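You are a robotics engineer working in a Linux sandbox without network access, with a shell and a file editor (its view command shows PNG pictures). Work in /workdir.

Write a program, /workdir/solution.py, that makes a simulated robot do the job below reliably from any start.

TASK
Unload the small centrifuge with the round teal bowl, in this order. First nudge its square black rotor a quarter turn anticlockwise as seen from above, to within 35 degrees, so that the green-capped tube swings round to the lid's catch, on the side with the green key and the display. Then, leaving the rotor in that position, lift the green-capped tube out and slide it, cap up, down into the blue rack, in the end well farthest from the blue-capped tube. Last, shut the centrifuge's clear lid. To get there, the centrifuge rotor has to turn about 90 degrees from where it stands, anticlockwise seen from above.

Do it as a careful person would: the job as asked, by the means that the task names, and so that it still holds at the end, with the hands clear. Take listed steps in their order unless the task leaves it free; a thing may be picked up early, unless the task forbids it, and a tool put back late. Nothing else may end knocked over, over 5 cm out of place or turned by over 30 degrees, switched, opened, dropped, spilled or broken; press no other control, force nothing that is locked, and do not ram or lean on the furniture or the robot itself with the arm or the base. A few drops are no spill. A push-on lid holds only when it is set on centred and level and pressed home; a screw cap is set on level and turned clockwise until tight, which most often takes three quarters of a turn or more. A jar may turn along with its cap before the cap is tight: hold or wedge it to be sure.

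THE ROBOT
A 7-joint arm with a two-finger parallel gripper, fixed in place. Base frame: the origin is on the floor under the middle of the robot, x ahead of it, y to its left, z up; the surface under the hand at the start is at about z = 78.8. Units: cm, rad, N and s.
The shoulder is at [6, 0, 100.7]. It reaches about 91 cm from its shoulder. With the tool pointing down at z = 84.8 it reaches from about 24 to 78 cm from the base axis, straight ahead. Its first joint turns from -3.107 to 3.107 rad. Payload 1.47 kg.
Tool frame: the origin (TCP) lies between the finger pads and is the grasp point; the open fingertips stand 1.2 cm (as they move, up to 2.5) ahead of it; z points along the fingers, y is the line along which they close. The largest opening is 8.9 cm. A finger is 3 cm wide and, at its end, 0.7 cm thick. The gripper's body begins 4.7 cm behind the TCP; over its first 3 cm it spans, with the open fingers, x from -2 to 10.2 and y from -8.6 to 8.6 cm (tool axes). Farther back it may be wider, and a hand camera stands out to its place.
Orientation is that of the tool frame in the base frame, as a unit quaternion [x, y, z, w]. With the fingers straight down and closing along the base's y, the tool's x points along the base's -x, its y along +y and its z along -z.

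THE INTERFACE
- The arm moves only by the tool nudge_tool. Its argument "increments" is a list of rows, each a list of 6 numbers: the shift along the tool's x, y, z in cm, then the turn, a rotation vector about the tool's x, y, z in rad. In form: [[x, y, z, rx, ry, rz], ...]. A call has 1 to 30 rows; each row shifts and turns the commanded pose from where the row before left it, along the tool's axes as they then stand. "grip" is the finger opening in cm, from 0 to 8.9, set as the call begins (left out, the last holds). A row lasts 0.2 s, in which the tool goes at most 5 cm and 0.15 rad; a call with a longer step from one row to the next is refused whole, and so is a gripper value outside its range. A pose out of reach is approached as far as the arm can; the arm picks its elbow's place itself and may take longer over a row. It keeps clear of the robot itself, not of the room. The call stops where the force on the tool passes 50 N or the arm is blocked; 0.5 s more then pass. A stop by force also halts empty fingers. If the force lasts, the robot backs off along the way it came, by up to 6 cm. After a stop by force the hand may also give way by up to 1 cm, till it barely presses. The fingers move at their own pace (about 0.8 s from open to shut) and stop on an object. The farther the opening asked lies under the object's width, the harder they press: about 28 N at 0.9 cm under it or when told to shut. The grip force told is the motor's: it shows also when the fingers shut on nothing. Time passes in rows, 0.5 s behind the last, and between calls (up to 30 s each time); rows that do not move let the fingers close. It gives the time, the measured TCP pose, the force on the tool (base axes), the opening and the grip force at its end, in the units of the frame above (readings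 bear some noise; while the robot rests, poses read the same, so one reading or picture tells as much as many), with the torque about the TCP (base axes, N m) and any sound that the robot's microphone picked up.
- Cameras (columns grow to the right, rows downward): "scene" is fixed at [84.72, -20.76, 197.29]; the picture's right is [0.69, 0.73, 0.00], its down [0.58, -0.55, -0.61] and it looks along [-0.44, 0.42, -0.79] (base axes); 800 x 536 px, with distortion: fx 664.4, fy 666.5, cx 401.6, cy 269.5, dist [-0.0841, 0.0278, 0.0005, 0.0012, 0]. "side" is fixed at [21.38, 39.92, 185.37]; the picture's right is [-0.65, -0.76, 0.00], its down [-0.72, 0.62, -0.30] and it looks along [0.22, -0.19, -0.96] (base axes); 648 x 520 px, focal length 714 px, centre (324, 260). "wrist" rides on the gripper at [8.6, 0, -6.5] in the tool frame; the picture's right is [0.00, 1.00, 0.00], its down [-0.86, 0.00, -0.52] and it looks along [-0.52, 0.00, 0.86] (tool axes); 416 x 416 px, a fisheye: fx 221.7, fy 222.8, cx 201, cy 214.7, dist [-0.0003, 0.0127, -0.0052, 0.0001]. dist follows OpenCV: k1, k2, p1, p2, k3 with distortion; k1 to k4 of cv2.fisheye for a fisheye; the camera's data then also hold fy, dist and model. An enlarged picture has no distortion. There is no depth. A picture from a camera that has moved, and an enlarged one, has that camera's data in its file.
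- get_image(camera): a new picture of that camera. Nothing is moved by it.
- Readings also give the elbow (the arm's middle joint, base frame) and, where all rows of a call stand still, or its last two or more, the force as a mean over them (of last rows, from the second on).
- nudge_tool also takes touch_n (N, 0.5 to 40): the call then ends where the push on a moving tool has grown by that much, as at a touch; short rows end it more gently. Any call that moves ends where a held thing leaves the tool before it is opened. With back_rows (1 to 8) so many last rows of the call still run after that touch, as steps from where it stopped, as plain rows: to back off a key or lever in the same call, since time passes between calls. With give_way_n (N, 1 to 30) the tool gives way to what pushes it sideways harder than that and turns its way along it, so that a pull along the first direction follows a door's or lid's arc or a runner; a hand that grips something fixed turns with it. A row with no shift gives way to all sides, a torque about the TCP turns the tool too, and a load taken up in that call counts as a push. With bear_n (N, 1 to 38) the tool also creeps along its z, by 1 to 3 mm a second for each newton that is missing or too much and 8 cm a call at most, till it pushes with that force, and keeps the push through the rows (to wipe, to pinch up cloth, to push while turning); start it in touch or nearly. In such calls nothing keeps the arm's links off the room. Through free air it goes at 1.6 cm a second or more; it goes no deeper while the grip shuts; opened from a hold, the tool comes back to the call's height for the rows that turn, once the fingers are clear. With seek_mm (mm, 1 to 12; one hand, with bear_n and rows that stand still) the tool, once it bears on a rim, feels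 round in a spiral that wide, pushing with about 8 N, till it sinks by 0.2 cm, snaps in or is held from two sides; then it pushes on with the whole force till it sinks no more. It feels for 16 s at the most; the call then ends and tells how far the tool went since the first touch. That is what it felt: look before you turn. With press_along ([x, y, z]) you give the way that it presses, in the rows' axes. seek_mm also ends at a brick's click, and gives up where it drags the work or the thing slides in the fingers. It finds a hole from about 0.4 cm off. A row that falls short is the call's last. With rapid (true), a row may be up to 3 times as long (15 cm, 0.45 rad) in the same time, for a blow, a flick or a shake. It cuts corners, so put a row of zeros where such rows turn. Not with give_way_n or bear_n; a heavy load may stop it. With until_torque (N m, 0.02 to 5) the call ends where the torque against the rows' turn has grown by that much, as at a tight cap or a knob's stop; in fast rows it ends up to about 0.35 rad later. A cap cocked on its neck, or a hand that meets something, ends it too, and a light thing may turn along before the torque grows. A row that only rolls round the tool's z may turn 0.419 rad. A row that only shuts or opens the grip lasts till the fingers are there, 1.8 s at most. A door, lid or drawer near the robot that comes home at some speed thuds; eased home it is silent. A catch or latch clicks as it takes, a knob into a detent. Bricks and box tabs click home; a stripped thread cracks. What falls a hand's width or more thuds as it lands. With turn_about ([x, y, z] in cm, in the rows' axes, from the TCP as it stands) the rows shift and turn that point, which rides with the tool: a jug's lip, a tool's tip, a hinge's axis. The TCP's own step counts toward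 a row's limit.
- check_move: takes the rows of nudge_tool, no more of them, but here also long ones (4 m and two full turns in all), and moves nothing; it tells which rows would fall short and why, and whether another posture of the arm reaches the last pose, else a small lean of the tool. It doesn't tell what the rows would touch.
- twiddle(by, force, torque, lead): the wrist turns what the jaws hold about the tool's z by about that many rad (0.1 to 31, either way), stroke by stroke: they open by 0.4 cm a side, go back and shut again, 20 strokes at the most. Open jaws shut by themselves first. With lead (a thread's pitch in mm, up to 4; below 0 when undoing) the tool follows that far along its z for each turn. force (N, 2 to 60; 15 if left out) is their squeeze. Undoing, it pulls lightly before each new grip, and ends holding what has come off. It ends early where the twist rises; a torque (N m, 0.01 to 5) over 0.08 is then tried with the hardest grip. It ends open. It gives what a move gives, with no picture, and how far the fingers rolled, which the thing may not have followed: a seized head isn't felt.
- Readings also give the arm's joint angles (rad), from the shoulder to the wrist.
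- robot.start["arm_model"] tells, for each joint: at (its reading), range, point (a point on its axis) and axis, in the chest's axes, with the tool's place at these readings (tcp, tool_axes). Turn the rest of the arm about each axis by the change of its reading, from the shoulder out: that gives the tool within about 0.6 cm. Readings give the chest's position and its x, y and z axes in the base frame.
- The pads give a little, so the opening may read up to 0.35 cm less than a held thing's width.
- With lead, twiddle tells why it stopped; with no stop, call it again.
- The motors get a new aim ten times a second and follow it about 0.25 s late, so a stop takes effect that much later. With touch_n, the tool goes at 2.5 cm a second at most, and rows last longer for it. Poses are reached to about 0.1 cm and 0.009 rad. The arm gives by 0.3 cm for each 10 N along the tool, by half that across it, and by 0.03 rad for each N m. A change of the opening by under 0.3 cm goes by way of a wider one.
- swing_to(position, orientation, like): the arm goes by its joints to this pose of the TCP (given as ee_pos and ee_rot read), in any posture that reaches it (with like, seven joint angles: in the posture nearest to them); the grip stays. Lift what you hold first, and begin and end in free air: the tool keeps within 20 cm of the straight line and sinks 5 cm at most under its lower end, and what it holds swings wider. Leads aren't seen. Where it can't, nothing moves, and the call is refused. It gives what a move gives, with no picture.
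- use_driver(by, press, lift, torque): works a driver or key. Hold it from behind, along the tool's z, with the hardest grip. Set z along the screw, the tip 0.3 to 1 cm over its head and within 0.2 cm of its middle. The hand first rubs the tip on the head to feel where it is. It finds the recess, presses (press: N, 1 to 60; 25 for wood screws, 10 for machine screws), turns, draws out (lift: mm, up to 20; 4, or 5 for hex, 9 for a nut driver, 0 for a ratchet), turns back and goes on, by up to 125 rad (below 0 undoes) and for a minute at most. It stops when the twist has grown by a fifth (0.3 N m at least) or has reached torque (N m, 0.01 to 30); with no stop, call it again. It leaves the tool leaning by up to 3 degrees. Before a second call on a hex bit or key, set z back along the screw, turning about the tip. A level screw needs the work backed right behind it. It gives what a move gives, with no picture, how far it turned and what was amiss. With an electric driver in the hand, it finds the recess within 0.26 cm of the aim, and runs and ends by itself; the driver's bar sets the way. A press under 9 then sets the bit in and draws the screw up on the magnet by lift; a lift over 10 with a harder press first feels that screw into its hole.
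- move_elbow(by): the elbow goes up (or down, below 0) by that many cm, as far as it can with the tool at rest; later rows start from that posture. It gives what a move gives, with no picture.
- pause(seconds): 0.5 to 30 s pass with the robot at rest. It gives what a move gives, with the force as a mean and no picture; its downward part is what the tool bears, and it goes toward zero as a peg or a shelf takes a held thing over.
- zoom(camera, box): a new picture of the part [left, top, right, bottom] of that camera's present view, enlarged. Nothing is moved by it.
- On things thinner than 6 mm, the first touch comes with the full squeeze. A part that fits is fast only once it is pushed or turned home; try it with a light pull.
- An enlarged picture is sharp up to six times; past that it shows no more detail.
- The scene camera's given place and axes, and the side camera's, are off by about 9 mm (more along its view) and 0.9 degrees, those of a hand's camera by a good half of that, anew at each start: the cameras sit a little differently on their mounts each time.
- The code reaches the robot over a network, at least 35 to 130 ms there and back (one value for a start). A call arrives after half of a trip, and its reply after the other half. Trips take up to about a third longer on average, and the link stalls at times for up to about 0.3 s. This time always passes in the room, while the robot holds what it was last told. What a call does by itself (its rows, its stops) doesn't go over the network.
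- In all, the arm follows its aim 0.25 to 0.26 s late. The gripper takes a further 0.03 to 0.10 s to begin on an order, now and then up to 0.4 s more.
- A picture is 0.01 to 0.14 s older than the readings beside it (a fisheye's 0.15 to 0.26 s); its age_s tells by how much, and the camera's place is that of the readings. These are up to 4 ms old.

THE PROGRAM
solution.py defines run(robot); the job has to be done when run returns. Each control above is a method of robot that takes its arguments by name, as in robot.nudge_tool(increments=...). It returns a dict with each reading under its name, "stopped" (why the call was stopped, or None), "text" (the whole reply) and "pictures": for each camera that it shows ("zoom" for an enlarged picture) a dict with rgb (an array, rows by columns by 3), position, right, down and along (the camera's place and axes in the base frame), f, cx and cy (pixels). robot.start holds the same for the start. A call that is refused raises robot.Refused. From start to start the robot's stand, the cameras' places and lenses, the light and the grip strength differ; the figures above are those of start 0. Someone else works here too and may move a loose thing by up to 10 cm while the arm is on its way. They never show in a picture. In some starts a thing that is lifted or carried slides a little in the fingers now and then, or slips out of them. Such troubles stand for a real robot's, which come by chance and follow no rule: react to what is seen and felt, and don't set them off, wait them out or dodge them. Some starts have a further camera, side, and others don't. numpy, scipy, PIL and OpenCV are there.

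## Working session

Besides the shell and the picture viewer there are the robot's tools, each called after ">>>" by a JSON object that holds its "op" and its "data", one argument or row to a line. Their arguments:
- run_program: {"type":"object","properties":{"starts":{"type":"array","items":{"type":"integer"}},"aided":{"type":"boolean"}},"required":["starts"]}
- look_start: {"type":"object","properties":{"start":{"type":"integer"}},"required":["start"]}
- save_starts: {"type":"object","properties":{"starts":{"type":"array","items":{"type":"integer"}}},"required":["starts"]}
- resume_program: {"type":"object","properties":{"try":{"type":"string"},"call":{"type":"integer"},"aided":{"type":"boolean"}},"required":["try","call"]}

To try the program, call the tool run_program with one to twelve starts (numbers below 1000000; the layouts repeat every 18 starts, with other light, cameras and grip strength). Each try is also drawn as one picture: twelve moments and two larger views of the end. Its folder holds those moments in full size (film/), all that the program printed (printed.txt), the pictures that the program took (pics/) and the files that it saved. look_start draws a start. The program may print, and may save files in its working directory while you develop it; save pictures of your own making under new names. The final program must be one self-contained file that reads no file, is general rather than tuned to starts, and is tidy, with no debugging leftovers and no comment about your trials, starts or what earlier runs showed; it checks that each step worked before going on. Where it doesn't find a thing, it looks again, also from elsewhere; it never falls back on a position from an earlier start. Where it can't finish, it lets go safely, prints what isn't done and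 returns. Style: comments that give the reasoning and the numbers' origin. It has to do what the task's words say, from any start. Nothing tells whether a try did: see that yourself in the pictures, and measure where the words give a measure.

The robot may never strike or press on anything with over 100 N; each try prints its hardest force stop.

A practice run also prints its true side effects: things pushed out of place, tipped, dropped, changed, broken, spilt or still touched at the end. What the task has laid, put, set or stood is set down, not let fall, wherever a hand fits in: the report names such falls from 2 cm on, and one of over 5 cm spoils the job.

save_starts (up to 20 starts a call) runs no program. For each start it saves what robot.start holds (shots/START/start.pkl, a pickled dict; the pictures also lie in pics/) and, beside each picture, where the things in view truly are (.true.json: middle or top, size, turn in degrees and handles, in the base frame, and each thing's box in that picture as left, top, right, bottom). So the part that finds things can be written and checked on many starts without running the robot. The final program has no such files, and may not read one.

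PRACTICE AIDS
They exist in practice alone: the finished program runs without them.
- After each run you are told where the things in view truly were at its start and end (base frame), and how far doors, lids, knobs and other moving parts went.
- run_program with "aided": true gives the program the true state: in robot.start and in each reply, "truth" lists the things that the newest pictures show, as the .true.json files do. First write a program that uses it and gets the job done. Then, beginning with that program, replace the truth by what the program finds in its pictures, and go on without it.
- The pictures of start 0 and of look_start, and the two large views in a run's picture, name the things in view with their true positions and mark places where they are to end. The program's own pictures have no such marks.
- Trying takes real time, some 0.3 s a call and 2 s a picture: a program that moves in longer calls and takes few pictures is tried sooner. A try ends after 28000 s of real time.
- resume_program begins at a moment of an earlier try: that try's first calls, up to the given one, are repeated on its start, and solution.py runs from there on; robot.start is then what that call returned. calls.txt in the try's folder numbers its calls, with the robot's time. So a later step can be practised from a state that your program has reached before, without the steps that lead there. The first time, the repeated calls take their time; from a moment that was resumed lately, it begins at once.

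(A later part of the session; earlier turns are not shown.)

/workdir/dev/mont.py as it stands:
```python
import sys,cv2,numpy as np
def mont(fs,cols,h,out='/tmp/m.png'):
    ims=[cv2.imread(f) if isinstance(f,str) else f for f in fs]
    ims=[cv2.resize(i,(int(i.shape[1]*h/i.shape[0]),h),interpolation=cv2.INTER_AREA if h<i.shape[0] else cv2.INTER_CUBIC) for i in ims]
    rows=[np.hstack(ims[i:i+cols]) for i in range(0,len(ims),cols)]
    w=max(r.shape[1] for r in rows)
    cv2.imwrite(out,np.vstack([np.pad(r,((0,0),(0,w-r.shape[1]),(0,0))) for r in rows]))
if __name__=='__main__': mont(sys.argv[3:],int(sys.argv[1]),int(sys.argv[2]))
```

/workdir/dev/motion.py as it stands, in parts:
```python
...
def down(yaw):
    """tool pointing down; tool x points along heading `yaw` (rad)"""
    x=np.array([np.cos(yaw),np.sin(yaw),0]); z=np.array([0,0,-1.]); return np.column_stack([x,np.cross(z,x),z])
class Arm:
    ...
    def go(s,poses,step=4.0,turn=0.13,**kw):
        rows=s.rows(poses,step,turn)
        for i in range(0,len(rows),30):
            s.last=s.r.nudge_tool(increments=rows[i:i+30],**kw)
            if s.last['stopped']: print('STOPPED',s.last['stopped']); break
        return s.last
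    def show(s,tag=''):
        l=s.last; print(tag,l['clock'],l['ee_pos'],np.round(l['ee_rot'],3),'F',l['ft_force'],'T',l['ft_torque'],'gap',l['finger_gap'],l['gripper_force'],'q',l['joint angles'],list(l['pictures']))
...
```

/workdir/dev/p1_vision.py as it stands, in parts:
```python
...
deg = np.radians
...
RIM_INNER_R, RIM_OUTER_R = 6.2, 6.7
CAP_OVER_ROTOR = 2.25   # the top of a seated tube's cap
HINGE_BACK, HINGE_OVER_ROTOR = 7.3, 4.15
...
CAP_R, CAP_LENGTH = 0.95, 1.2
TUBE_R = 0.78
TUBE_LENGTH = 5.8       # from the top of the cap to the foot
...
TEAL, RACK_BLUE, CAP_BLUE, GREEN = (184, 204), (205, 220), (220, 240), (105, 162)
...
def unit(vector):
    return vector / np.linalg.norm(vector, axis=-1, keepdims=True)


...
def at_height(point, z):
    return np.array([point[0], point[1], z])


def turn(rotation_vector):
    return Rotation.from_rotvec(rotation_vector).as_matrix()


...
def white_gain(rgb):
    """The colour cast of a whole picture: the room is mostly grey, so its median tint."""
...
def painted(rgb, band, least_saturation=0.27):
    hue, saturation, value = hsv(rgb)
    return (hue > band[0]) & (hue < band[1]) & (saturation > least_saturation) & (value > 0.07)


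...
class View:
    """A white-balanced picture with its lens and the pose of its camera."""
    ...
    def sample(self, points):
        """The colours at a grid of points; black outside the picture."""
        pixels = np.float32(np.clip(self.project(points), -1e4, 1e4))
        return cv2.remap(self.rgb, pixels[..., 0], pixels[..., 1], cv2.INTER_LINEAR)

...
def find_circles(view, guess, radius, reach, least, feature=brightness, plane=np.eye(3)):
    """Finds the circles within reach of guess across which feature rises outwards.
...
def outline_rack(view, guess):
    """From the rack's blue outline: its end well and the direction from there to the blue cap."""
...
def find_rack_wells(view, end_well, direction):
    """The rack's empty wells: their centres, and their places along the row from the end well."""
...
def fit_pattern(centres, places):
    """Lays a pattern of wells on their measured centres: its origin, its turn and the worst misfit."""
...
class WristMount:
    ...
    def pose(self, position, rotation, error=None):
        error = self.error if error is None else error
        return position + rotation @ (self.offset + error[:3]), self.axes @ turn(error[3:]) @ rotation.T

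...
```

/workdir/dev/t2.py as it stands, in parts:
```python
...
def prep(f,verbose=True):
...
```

View /tmp/m.png

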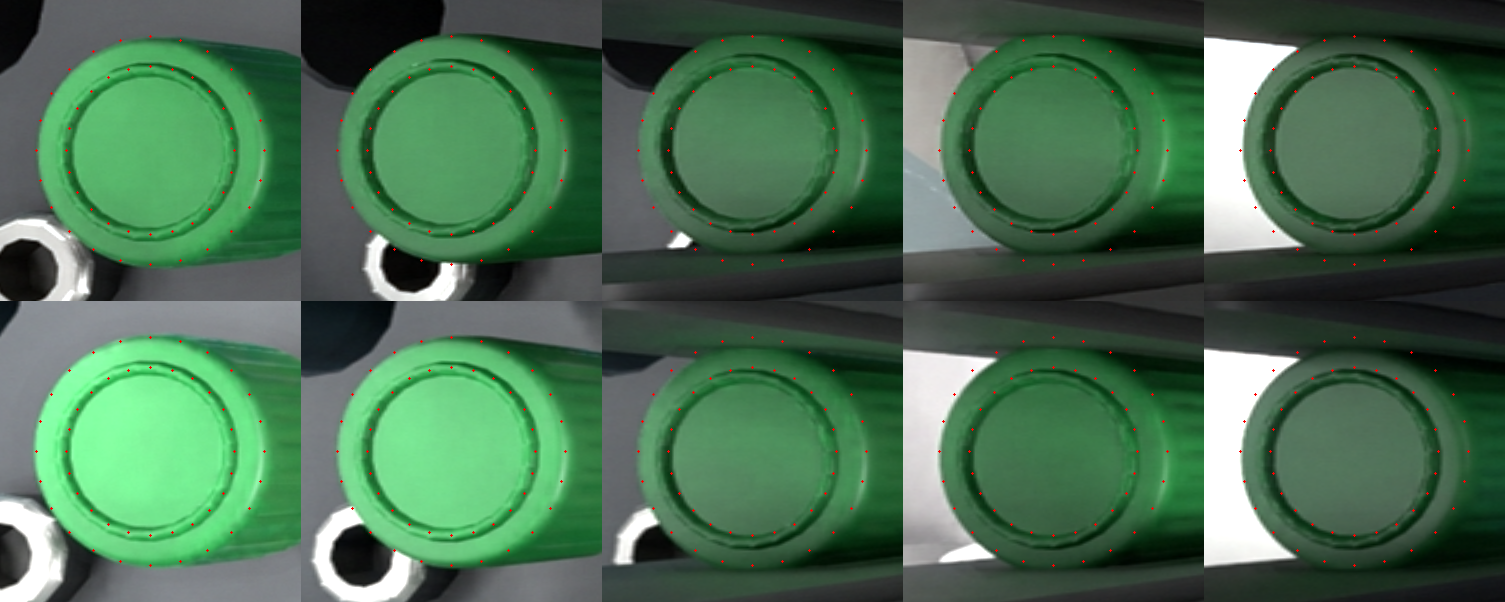

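```bash
cd /workdir/dev; for o in 2.94 2.97; do sed -i "s/^ROTOR_WELL_ORBIT = .*/ROTOR_WELL_ORBIT = $o/" p1_vision.py; echo $o; python3 t2.py | grep -v c1 | cut -c1-150 | head -8; done; python3 t5.py
```

```text
2.94
start1 [3, 3, 3] [-0.03 -0.05  2.85] mis 0.006 [-0.1   0.06  0.37] [ 0.4  -1.26 -0.38]
    r1 3 [ 18.36 -18.35] 135.2 0.02 0.993 r2 2 [ 18.36 -18.37] 135.2 0.02 0.985 r3 2 [ 18.39 -18.36] 135.2 0.01 0.989
start2 [3, 3, 3] [ 0.   -0.07  2.85] mis 0.011 [-0.69  0.15 -0.31] [ 0.45 -0.27 -0.2 ]
    r1 3 [ 18.39 -18.3 ] 134.7 0.02 0.992 r2 2 [ 18.4  -18.32] 134.6 0.02 0.987 r3 2 [ 18.38 -18.34] 134.7 0.01 0.989
start3 [3, 3, 3] [-0.06 -0.02  2.85] mis 0.015 [ 0.16 -0.12 -0.04] [-0.1   0.62  0.05]
    r1 3 [ 18.38 -18.32] 135.1 0.03 0.989 r2 2 [ 18.38 -18.32] 135.2 0.02 0.984 r3 2 [ 18.3  -18.36] 134.8 0.01 0.989
start4 [3, 3, 3] [-0.06 -0.08  2.85] mis 0.010 [-0.69  0.24  0.13] [ 0.16 -0.56 -0.14]
    r1 3 [ 18.35 -18.33] 134.8 0.02 0.992 r2 2 [ 18.36 -18.33] 134.7 0.02 0.985 r3 2 [ 18.39 -18.28] 135.0 0.01 0.989
2.97
start1 [3, 3, 3] [-0.01 -0.02  2.85] mis 0.013 [0.07 0.03 0.24] [ 0.49 -0.99 -0.36]
    r1 3 [ 18.29 -18.35] 135.3 0.00 0.999 r2 2 [ 18.3  -18.36] 135.3 0.00 0.997 r3 2 [ 18.35 -18.36] 135.2 0.00 0.998
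start2 [3, 3, 3] [ 0.02 -0.05  2.85] mis 0.013 [-0.52  0.12 -0.45] [ 0.55 -0.01 -0.19]
    r1 3 [ 18.32 -18.3 ] 134.7 0.00 1.001 r2 2 [ 18.34 -18.31] 134.7 0.00 0.999 r3 2 [ 18.33 -18.34] 134.7 0.00 0.998
start3 [3, 3, 3] [-0.04  0.    2.85] mis 0.006 [ 0.34 -0.17 -0.18] [0.01 0.88 0.07]
    r1 3 [ 18.31 -18.32] 135.2 0.01 0.998 r2 2 [ 18.32 -18.32] 135.3 0.00 0.996 r3 2 [ 18.25 -18.36] 134.9 0.00 0.999
start4 [3, 3, 3] [-0.04 -0.06  2.85] mis 0.013 [-0.52  0.21 -0.01] [ 0.25 -0.28 -0.11]
    r1 3 [ 18.29 -18.33] 134.9 0.00 1.000 r2 2 [ 18.3  -18.32] 134.8 0.00 0.997 r3 2 [ 18.34 -18.27] 135.1 0.00 0.998
[-2.12  2.08  2.17] [(0.27, 0.74), (0.63, 0.74), (0.62, 0.74)] [-2.05 -2.21  2.28] [(0.63, 0.74), (0.68, 0.76), (0.71, 0.76)] 
[-2.1   2.12  2.15] [(0.19, 0.74), (0.64, 0.74), (0.57, 0.74)] [-2.11 -2.1   2.23] [(0.62, 0.74), (0.7, 0.76), (0.69, 0.76)] 
[-2.12  2.09  2.16] [(0.13, 0.72), (0.5, 0.74), (0.45, 0.74)] [-2.14 -2.16  2.28] [(0.47, 0.74), (0.69, 0.76), (0.7, 0.76)] 
[-2.11  2.11  2.14] [(0.16, 0.72), (0.63, 0.74), (0.6, 0.74)] [-2.12 -2.11  2.23] [(0.64, 0.74), (0.69, 0.76), (0.71, 0.76)] 
```

```bash
cd /workdir/dev; sed -i 's/^CAP_OVER_ROTOR = 2.25/CAP_OVER_ROTOR = 2.22/' p1_vision.py; cat > p2_tube.py <<'EOF'


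# ---------------------------------------------------------------- the held tube

def greenness(rgb):
    return 2 * np.log((rgb[..., 1] + 0.05) / (rgb[..., ::2].mean(-1) + 0.05))


def redness(rgb):
    """The frosted foot shows against the blue rack mostly in the red channel."""
    return np.log(rgb[..., 0] + 0.1)


# Arcs of the tube that the wrist camera sees between the pads: how far under the cap's top, the
# radius, the angles from the camera's side, and a feature with the sign of its change outwards.
Arc = namedtuple("Arc", "depth radius angles feature sign")
CAP_ARCS = (Arc(0.0, 0.65, (-180, 170), brightness, -1),        # the raised ring on the cap, inside
            Arc(0.0, 0.755, (-180, 170), brightness, 1),        # and outside
            Arc(0.05, 0.91, (135, 225), greenness, -1),         # the top's far edge
            Arc(CAP_LENGTH, CAP_R, (-55, 55), greenness, -1))   # the cap's lower edge
FOOT_ARC = Arc(TUBE_LENGTH - 0.05, 0.75, (-80, 80), redness, -1)


class Hold(namedtuple("Hold", "x y z tilt")):
    """A tube between the pads, in the tool frame: the top of its cap and its lean about y."""

    @property
    def axes(self):
        return turn([0, self.tilt, 0])

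    def point(self, depth):
        return np.array(self[:3]) + depth * self.axes[:, 2]


def arc_scores(view, holds, arcs, width):
    """For each hold, the mean over the arcs of how clearly they show. The view is in the tool frame."""
    sin, cos = np.sin(holds[:, 3:]), np.cos(holds[:, 3:])
    total = 0
    for arc in arcs:
        angles = deg(np.linspace(*arc.angles, 36))
        sides = []
        for radius in (arc.radius - width, arc.radius + width):
            x, y = radius * np.cos(angles), radius * np.sin(angles)
            points = np.stack([x * cos + arc.depth * sin, y + 0 * sin, arc.depth * cos - x * sin], -1)
            sides.append(arc.feature(view.sample(holds[:, None, :3] + points)))
        total = total + np.tanh(arc.sign * (sides[1] - sides[0]) / 0.5).mean(1)
    return total / len(arcs)


def fit_hold(view, over_rack):
    """How the tube lies in the fingers, or None if it isn't there. The view is in the tool frame.

    The foot is used only over the rack; against the steel bench it hardly shows.
    """
    depths = np.arange(-1.5, 4.0, 0.05)
    strip = painted(view.sample(np.array([[[0, y, z] for y in (-0.3, 0, 0.3)] for z in depths])), GREEN, 0.22)
    if strip.all(1).sum() < 20:
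        return None
    # The green stretch gives the line of sight to the cap's middle. The search runs along that
    # line, a little across it, and over the lean.
    middle = np.array([0, 0, np.median(depths[strip.all(1)])])
    sight = unit(middle - view.origin)
    across = np.cross(sight, [0, 1, 0])
    best = np.array([[*(middle + a * sight + b * across - CAP_LENGTH / 2 * np.array([np.sin(t), 0, np.cos(t)])), t]
                     for a in np.arange(-1.2, 1.3, 0.4) for b in np.arange(-0.2, 0.21, 0.05)
                     for t in deg(np.arange(-40, 41, 4))])
    best = best[arc_scores(view, best, CAP_ARCS, 0.06).argmax()]
    # Ever finer grids follow; they lean the tube about the cap's top, so that the ring stays put.
    moves = np.array([[*sight * 5, 0], [*across, 0], [0, 1, 0, 0], [0, 0, 0, 0.5]])
    grid = np.stack(np.meshgrid(*[(-1, 0, 1)] * 3, np.arange(-3, 4)), -1).reshape(-1, 4) @ moves
    arcs = CAP_ARCS + (FOOT_ARC,) * over_rack
    for step in (0.06, 0.06, 0.03, 0.03, 0.015, 0.015, 0.007, 0.007):
        holds = best + step * grid
        scores = arc_scores(view, holds, arcs, max(step * 1.5, 0.03))
        best = holds[scores.argmax()]
    return Hold(*best) if scores.max() > 0.2 else None
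EOF
cat > t6.py <<'EOF'
from t2 import *
exec(open('p2_tube.py').read())
fs=sorted(glob.glob('../runs/008*/log.pkl'))
for f in fs:
    L,V,M,hub,c=prep(f,False)
    g=white_gain(L['c1']['full']['rgb']); o=[]
    z0=L['h0']['p'][2]-hub[2]-2.22
    for tag,ov in (('h0',0),('h1',0),('h2',0),('h2',1)):
        v=View(L[tag]['zoom'],g,*M.pose(np.zeros(3),np.eye(3))); t=time.time()
        h=fit_hold(v,ov); 
        o.append(f'{tag} {np.array(h[:3])-[0,0,z0]} {np.degrees(h.tilt):.1f}')
    sc=[round(float(arc_scores(v,np.array([h]),[a],.03)[0]),2) for a in CAP_ARCS+(FOOT_ARC,)]
    p,R=L['h2']['p'],L['h2']['R']
    T=[t for t in L['h2']['truth'] if t['name']=='sample tube' and np.linalg.norm(t['centre']-p)<6][0]
    print(*o,'\n    foot',h.point(5.8)-[0,0,z0+5.8],sc,'mid-true',p+R@h.point(3.0)-T['centre'],T['tilt'],round(time.time()-t,2))
EOF
python3 t6.py
```

```text
h0 [-0.12  0.    0.12] -15.3 h1 [-0.17 -0.02 -0.  ] -2.3 h2 [-0.17 -0.02 -0.01] -1.1 h2 [-0.3  -0.01  0.11] 1.3 
    foot [-0.17 -0.01  0.11] [0.62, 0.71, 0.29, 0.96, 0.41] mid-true [ 0.11 -0.06 -0.19] 1 0.27
h0 [-0.1   0.04  0.02] -2.2 h1 [-0.07  0.05  0.  ] -2.4 h2 [-0.09  0.05  0.01] -1.3 h2 [-0.01  0.04 -0.07] 0.2 
    foot [ 0.01  0.04 -0.07] [0.44, 0.67, 0.45, 0.94, 0.69] mid-true [0.01 0.06 0.1 ] 0 0.29
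h0 [-0.01 -0.02  0.03] -2.3 h1 [ 0.   -0.02  0.04] -3.0 h2 [-0.02 -0.02  0.04] -1.1 h2 [ 0.06 -0.02 -0.03] 0.4 
    foot [ 0.1  -0.02 -0.03] [0.57, 0.56, 0.45, 0.93, 0.48] mid-true [-0.03 -0.09  0.01] 1 0.31
h0 [ 0.4  -0.03 -0.05] -16.2 h1 [ 1.95  0.01 -1.07] -46.4 h2 [ 0.16 -0.04  0.01] -3.3 h2 [ 0.03 -0.05  0.14] -1.3 
    foot [-0.09 -0.05  0.14] [0.67, 0.71, 0.16, 0.95, 0.25] mid-true [ 0.08 -0.09 -0.14] 2 0.31
h0 [0.04 0.01 0.07] -16.4 h1 [-0.11 -0.02  0.03] -2.8 h2 [-0.13 -0.01  0.03] -1.1 h2 [-0.13 -0.01  0.03] -0.8 
    foot [-0.21 -0.01  0.03] [0.56, 0.53, 0.54, 0.95, 0.18] mid-true [ 0.03 -0.11 -0.06] 2 0.3
h0 [-0.03 -0.02  0.06] -3.0 h1 [-0.04 -0.02  0.07] -2.6 h2 [-0.06 -0.01  0.06] -1.3 h2 [-0.   -0.01  0.01] -0.2 
    foot [-0.02 -0.01  0.01] [0.58, 0.58, 0.48, 0.91, 0.29] mid-true [ 0.03 -0.09 -0.03] 1 0.31
```

```bash
cd /workdir/dev; cat > p2_tube.py <<'EOF'


# ---------------------------------------------------------------- the held tube

def greenness(rgb):
    return 2 * np.log((rgb[..., 1] + 0.05) / (rgb[..., ::2].mean(-1) + 0.05))


def lack_of_red(rgb):
    """The frosted foot stands out from the blue rack mostly in the red channel."""
    return -np.log(rgb[..., 0] + 0.1)


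# Arcs of the cap that the wrist camera sees between the pads: how far under the cap's top, the
# radius, the angles from the camera's side, and a feature with the sign of its change outwards.
Arc = namedtuple("Arc", "depth radius angles feature sign")
CAP_ARCS = (Arc(0.0, 0.65, (-180, 170), brightness, -1),        # the raised ring on top, inside
            Arc(0.0, 0.755, (-180, 170), brightness, 1),        # and outside
            Arc(0.05, 0.91, (135, 225), greenness, -1),         # the top's far edge
            Arc(1.23, CAP_R, (-55, 55), greenness, -1))         # the lower edge

# A tube between the pads, in the tool frame: the middles of its cap's top and of its foot.
Hold = namedtuple("Hold", "top foot")


def cap_scores(view, poses, width):
    """How clearly the cap's arcs show for each pose (x, y, z of its top, lean about y)."""
    sin, cos = np.sin(poses[:, 3:]), np.cos(poses[:, 3:])
    total = 0
    for arc in CAP_ARCS:
        angles = deg(np.linspace(*arc.angles, 30))
        sides = []
        for radius in (arc.radius - width, arc.radius + width):
            x, y = radius * np.cos(angles), radius * np.sin(angles)
            points = np.stack([x * cos + arc.depth * sin, y + 0 * sin, arc.depth * cos - x * sin], -1)
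            sides.append(arc.feature(view.sample(poses[:, None, :3] + points)))
        total = total + np.tanh(arc.sign * (sides[1] - sides[0]) / 0.4).mean(1)
    return total / len(CAP_ARCS)


def find_hold(view):
    """How the tube lies in the fingers, from its cap, or None. The view is in the tool frame."""
    depths = np.arange(-1.5, 4.5, 0.05)
    strip = painted(view.sample(np.array([[[0, y, z] for y in (-0.3, 0, 0.3)] for z in depths])), GREEN, 0.22)
    if strip.all(1).sum() < 20:
        return None
    # The green stretch gives the line of sight to the cap's middle. For each lean, ever finer
    # grids run along that line and across it; the clearest result is refined in its lean too.
    middle = np.array([0, 0, np.median(depths[strip.all(1)])])
    sight = unit(middle - view.origin)
    moves = np.array([[*sight * 6, 0], [*np.cross(sight, [0, 1, 0]), 0], [0, 1, 0, 0], [0, 0, 0, 1]])

    def refine(poses, counts, steps):
        grid = np.stack(np.meshgrid(*[np.arange(-n, n + 1) for n in counts]), -1).reshape(-1, 4) @ moves
        for step in steps:
            tried = poses[:, None] + step * grid
            scores = cap_scores(view, tried.reshape(-1, 4), max(step, 0.03)).reshape(len(poses), -1)
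            poses = tried[np.arange(len(poses)), scores.argmax(1)]
        return poses, scores.max(1)

    poses = np.array([[*(middle - CAP_LENGTH / 2 * turn([0, lean, 0])[:, 2]), lean] for lean in deg(np.arange(-39, 40, 3))])
    poses, _ = refine(poses, (3, 7, 1, 0), [0.05])
    poses, scores = refine(poses, (1, 1, 1, 0), [0.03, 0.03, 0.015, 0.015])
    poses, scores = refine(poses[[scores.argmax()]], (2, 2, 1, 3), [0.015, 0.008, 0.008, 0.004])
    if scores[0] < 0.25:
        return None
    return Hold(poses[0, :3], poses[0, :3] + TUBE_LENGTH * turn([0, poses[0, 3], 0])[:, 2])


def refine_foot(view, hold):
    """Measures the foot itself. This needs the rack behind it: on the steel bench it hardly shows."""
    axis = unit(hold.foot - hold.top)
    plane = turn([0, np.arctan2(axis[0], axis[2]), 0])
    # Only the half of the foot's edge that faces the camera shows, so 0.5 is a full score.
    circles = find_circles(view, hold.foot - 0.05 * axis, FOOT_R, 0.6, 0.3, lack_of_red, plane)
    return Hold(hold.top, circles[0][1] + 0.05 * axis) if circles else hold
EOF
sed -i 's/^TUBE_R = 0.78/TUBE_R, FOOT_R = 0.78, 0.75/' p1_vision.py
cat > t6.py <<'EOF'
from t2 import *
exec(open('p2_tube.py').read())
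fs=sorted(glob.glob('../runs/008*/log.pkl'))
for f in fs:
    L,V,M,hub,c=prep(f,False)
    g=white_gain(L['c1']['full']['rgb']); o=[]
    z0=L['h0']['p'][2]-hub[2]-2.22
    for tag in ('h0','h1','h3','h2'):
        v=View(L[tag]['zoom'],g,*M.pose(np.zeros(3),np.eye(3))); t=time.time()
        h=find_hold(v); 
        o.append(f'{tag} {h.top-[0,0,z0]} {np.degrees((h.foot-h.top)[0]/5.8):.1f}')
    h=refine_foot(v,h)
    p,R=L['h2']['p'],L['h2']['R']
    T=[t for t in L['h2']['truth'] if t['name']=='sample tube' and np.linalg.norm(t['centre']-p)<6][0]
    z=V('r2','zoom'); w=outline_rack(V('r1','full'),at_height(c,82)+[12,-12,0]); cs,pl=find_rack_wells(z,*w); well,a,m=fit_pattern(cs,pl)
    d=L['h3']['p']+L['h3']['R']@h.foot-well
    print(*o,'\n    foot',h.foot-[0,0,z0+5.8],np.degrees((h.foot-h.top)[:2]/5.8),T['tilt'],round(time.time()-t,2),'foot-well at stop',d,np.hypot(*d[:2]).round(2))
EOF
python3 t6.py
```

```text
h0 [-0.31 -0.02  0.11] 1.7 h1 [-0.24 -0.01  0.06] -3.0 h3 [-0.25 -0.01  0.04] -1.5 h2 [-0.29 -0.01  0.07] -1.5 
    foot [-0.2   0.06  0.07] [0.89 0.68] 1 1.13 foot-well at stop [ 0.21 -0.23 -0.16] 0.31
h0 [-0.15  0.05  0.07] -2.3 h1 [-0.13  0.05  0.06] -2.4 h3 [-0.16  0.05  0.07] -1.7 h2 [-0.12  0.04  0.04] -1.7 
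    foot [-0.04 -0.01  0.04] [ 0.79 -0.53] 0 1.23 foot-well at stop [-0.05  0.02 -2.88] 0.06
h0 [-0.1  -0.03  0.1 ] -2.4 h1 [-0.07 -0.02  0.1 ] -2.8 h3 [-0.09 -0.03  0.11] -1.5 h2 [-0.07 -0.02  0.08] -1.5 
    foot [0.01 0.06 0.09] [0.77 0.82] 1 1.14 foot-well at stop [ 0.01  0.03 -2.94] 0.03
h0 [ 0.11 -0.05  0.01] -2.8 h1 [ 0.09 -0.04  0.08] -5.4 h3 [ 0.09 -0.04  0.06] -3.7 h2 [ 0.1  -0.04  0.06] -3.9 
    foot [-0.04  0.08  0.06] [-1.37  1.25] 2 1.2 foot-well at stop [ 0.01  0.11 -0.16] 0.11
h0 [-0.22 -0.01  0.11] -2.8 h1 [-0.2  -0.02  0.1 ] -3.2 h3 [-0.23 -0.01  0.11] -1.5 h2 [-0.23 -0.01  0.11] -1.5 
    foot [-0.14  0.14  0.11] [0.82 1.5 ] 2 1.2 foot-well at stop [ 0.39  0.07 -0.17] 0.4
h0 [-0.11 -0.02  0.12] -2.8 h1 [-0.1  -0.02  0.12] -2.4 h3 [-0.14 -0.02  0.14] -1.7 h2 [-0.11 -0.02  0.11] -1.7 
    foot [-0.    0.1   0.12] [1.06 1.14] 1 1.21 foot-well at stop [-0.14  0.14 -0.17] 0.2
```

```bash
cd /workdir; cat dev/motion.py > solution.py; cat >> solution.py <<'EOF'
def run(robot):
    a=Arm(robot); np.set_printoptions(precision=2,suppress=True,linewidth=200)
    a.go([([55.8,19.2,112],down(np.radians(150))),([55.8,19.2,92],down(np.radians(150)))])
    a.last=robot.nudge_tool(increments=[[0]*6]); p0,R0=a.p,a.R
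    for d,n in (([.02,0,0,0,0,0],12),([0,.02,0,0,0,0],12),([0,0,.15,0,0,0],10),([0,0,0,0,.002,0],8)):
        o=[]
        for i in range(n):
            a.last=robot.nudge_tool(increments=[d]); o.append([*(R0.T@(a.p-p0)),*(100*Rot.from_matrix(R0.T@a.R).as_rotvec())])
        print(d); print(np.array(o).T)
EOF
```

```text
(no output)
```

>>> {"op": "run_program", "data": {
  "starts": [0],
  "aided": true
}}

```text
start 0: the program ran to its end; ended at 42 s after 44 calls; force stops 0; side effects: none; picture: runs/009_start0/film.png
truly, at the start (base frame, cm): centrifuge rotor middle [37.5, 37.5, 85.8], turned to 45.0 degrees (shut 0.0, open 360.0); blue rack fourth well top [55.8, 19.2, 79.2], turned -45.0 degrees; centrifuge lid middle [43.2, 43.3, 99.6], turned to 98.8 degrees (shut 0.0, open 100.0)
truly, at the end (base frame, cm): centrifuge rotor middle [37.5, 37.5, 85.8], turned to 45.0 degrees (shut 0.0, open 360.0); blue rack fourth well top [55.8, 19.2, 79.2], turned -45.0 degrees; centrifuge lid middle [43.2, 43.3, 99.6], turned to 98.8 degrees (shut 0.0, open 100.0); tube cap middle [50.3, 24.7, 84.4], turned -45.0 degrees; blue tube rack middle [53.0, 21.9, 80.4], turned -45.0 degrees; centrifuge start key middle [33.7, 28.6, 83.5], slid to -0.0 (shut 0.0, open 0.2); tube cap middle [68.3, 42.4, 85.7], turned -75.0 degrees; mini centrifuge middle [36.3, 36.4, 85.2], turned -45.0 degrees; sample tube middle [68.3, 42.4, 83.3], turned -75.0 degrees; clamp jaw middle [73.8, 39.1, 83.7], slid to -0.0 (shut 0.0, open 0.7); clamp jaw middle [76.1, 36.9, 83.7], slid to -0.0 (shut 0.0, open 0.7); tube cap middle [35.4, 39.6, 89.3], turned -45.0 degrees; tube cap middle [69.9, 44.1, 85.7], turned -50.0 degrees; sample tube middle [69.9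, 44.1, 83.3], turned -50.0 degrees; tube cap middle [71.6, 45.7, 85.7], turned -25.0 degrees; sample tube middle [71.6, 45.7, 83.3], turned -25.0 degrees
truly, parts that move: centrifuge rotor turns from 0 (shut) to 360 (open) degrees: 45 at the start, 45 to 45 on the way, 45 at the end; centrifuge lid turns from 0 (shut) to 100 (open) degrees: 98.8 at the start, 98.8 to 98.8 on the way, 98.8 at the end; centrifuge start key slides from 0 (shut) to 2 (open) mm: -0 at the start, -0 to -0 on the way, -0 at the end; clamp jaw slides from 0 (shut) to 7 (open) mm: -0 at the start, -0 to -0 on the way, -0 at the end
[0.02, 0, 0, 0, 0, 0]
[[-0.01 -0.01 -0.01  0.09  0.09  0.09  0.09  0.09  0.2   0.19  0.19  0.19]
 [ 0.    0.    0.    0.04  0.04  0.04  0.04  0.04  0.06  0.05  0.05  0.05]
 [-0.01 -0.01 -0.01  0.01 -0.    0.01  0.01  0.01 -0.01 -0.   -0.   -0.  ]
 [ 0.    0.    0.    0.    0.    0.    0.    0.    0.    0.    0.    0.  ]
 [ 0.    0.    0.    0.    0.    0.    0.    0.    0.    0.    0.    0.  ]
 [ 0.    0.    0.    0.    0.    0.    0.    0.    0.    0.    0.    0.  ]]
[0, 0.02, 0, 0, 0, 0]
[[ 0.19  0.19  0.19  0.19  0.29  0.28  0.27  0.28  0.27  0.28  0.24  0.25]
 [ 0.05  0.05  0.05  0.05  0.19  0.17  0.18  0.17  0.18  0.17  0.26  0.27]
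 [-0.   -0.   -0.   -0.   -0.01 -0.01 -0.01 -0.01 -0.01 -0.01 -0.01 -0.01]
 [ 0.    0.    0.    0.    0.    0.    0.    0.    0.    0.    0.    0.  ]
 [ 0.    0.    0.    0.    0.    0.    0.    0.    0.    0.    0.    0.  ]
 [ 0.    0.    0.    0.    0.    0.    0.    0.    0.    0.    0.    0.  ]]
[0, 0, 0.15, 0, 0, 0]
[[0.24 0.23 0.23 0.25 0.25 0.26 0.27 0.26 0.23 0.22]
 [0.28 0.26 0.28 0.28 0.25 0.28 0.25 0.28 0.28 0.27]
 [0.07 0.3  0.4  0.53 0.74 0.84 1.07 1.16 1.37 1.49]
 [0.   0.   0.   0.   0.   0.   0.   0.   0.   0.  ]
 [0.   0.   0.   0.   0.   0.   0.   0.   0.   0.  ]
 [0.   0.   0.   0.   0.   0.   0.   0.   0.   0.  ]]
[0, 0, 0, 0, 0.002, 0]
[[ 0.22  0.22  0.24  0.22  0.22  0.22  0.22  0.21]
 [ 0.27  0.27  0.28  0.27  0.27  0.27  0.27  0.27]
 [ 1.48  1.48  1.47  1.48  1.48  1.48  1.48  1.48]
 [ 0.    0.   -0.18 -0.18 -0.18 -0.18 -0.18 -0.36]
 [ 0.    0.    0.88  0.88  0.88  0.88  0.88  1.75]
 [ 0.    0.   -0.   -0.   -0.   -0.   -0.   -0.  ]]
```

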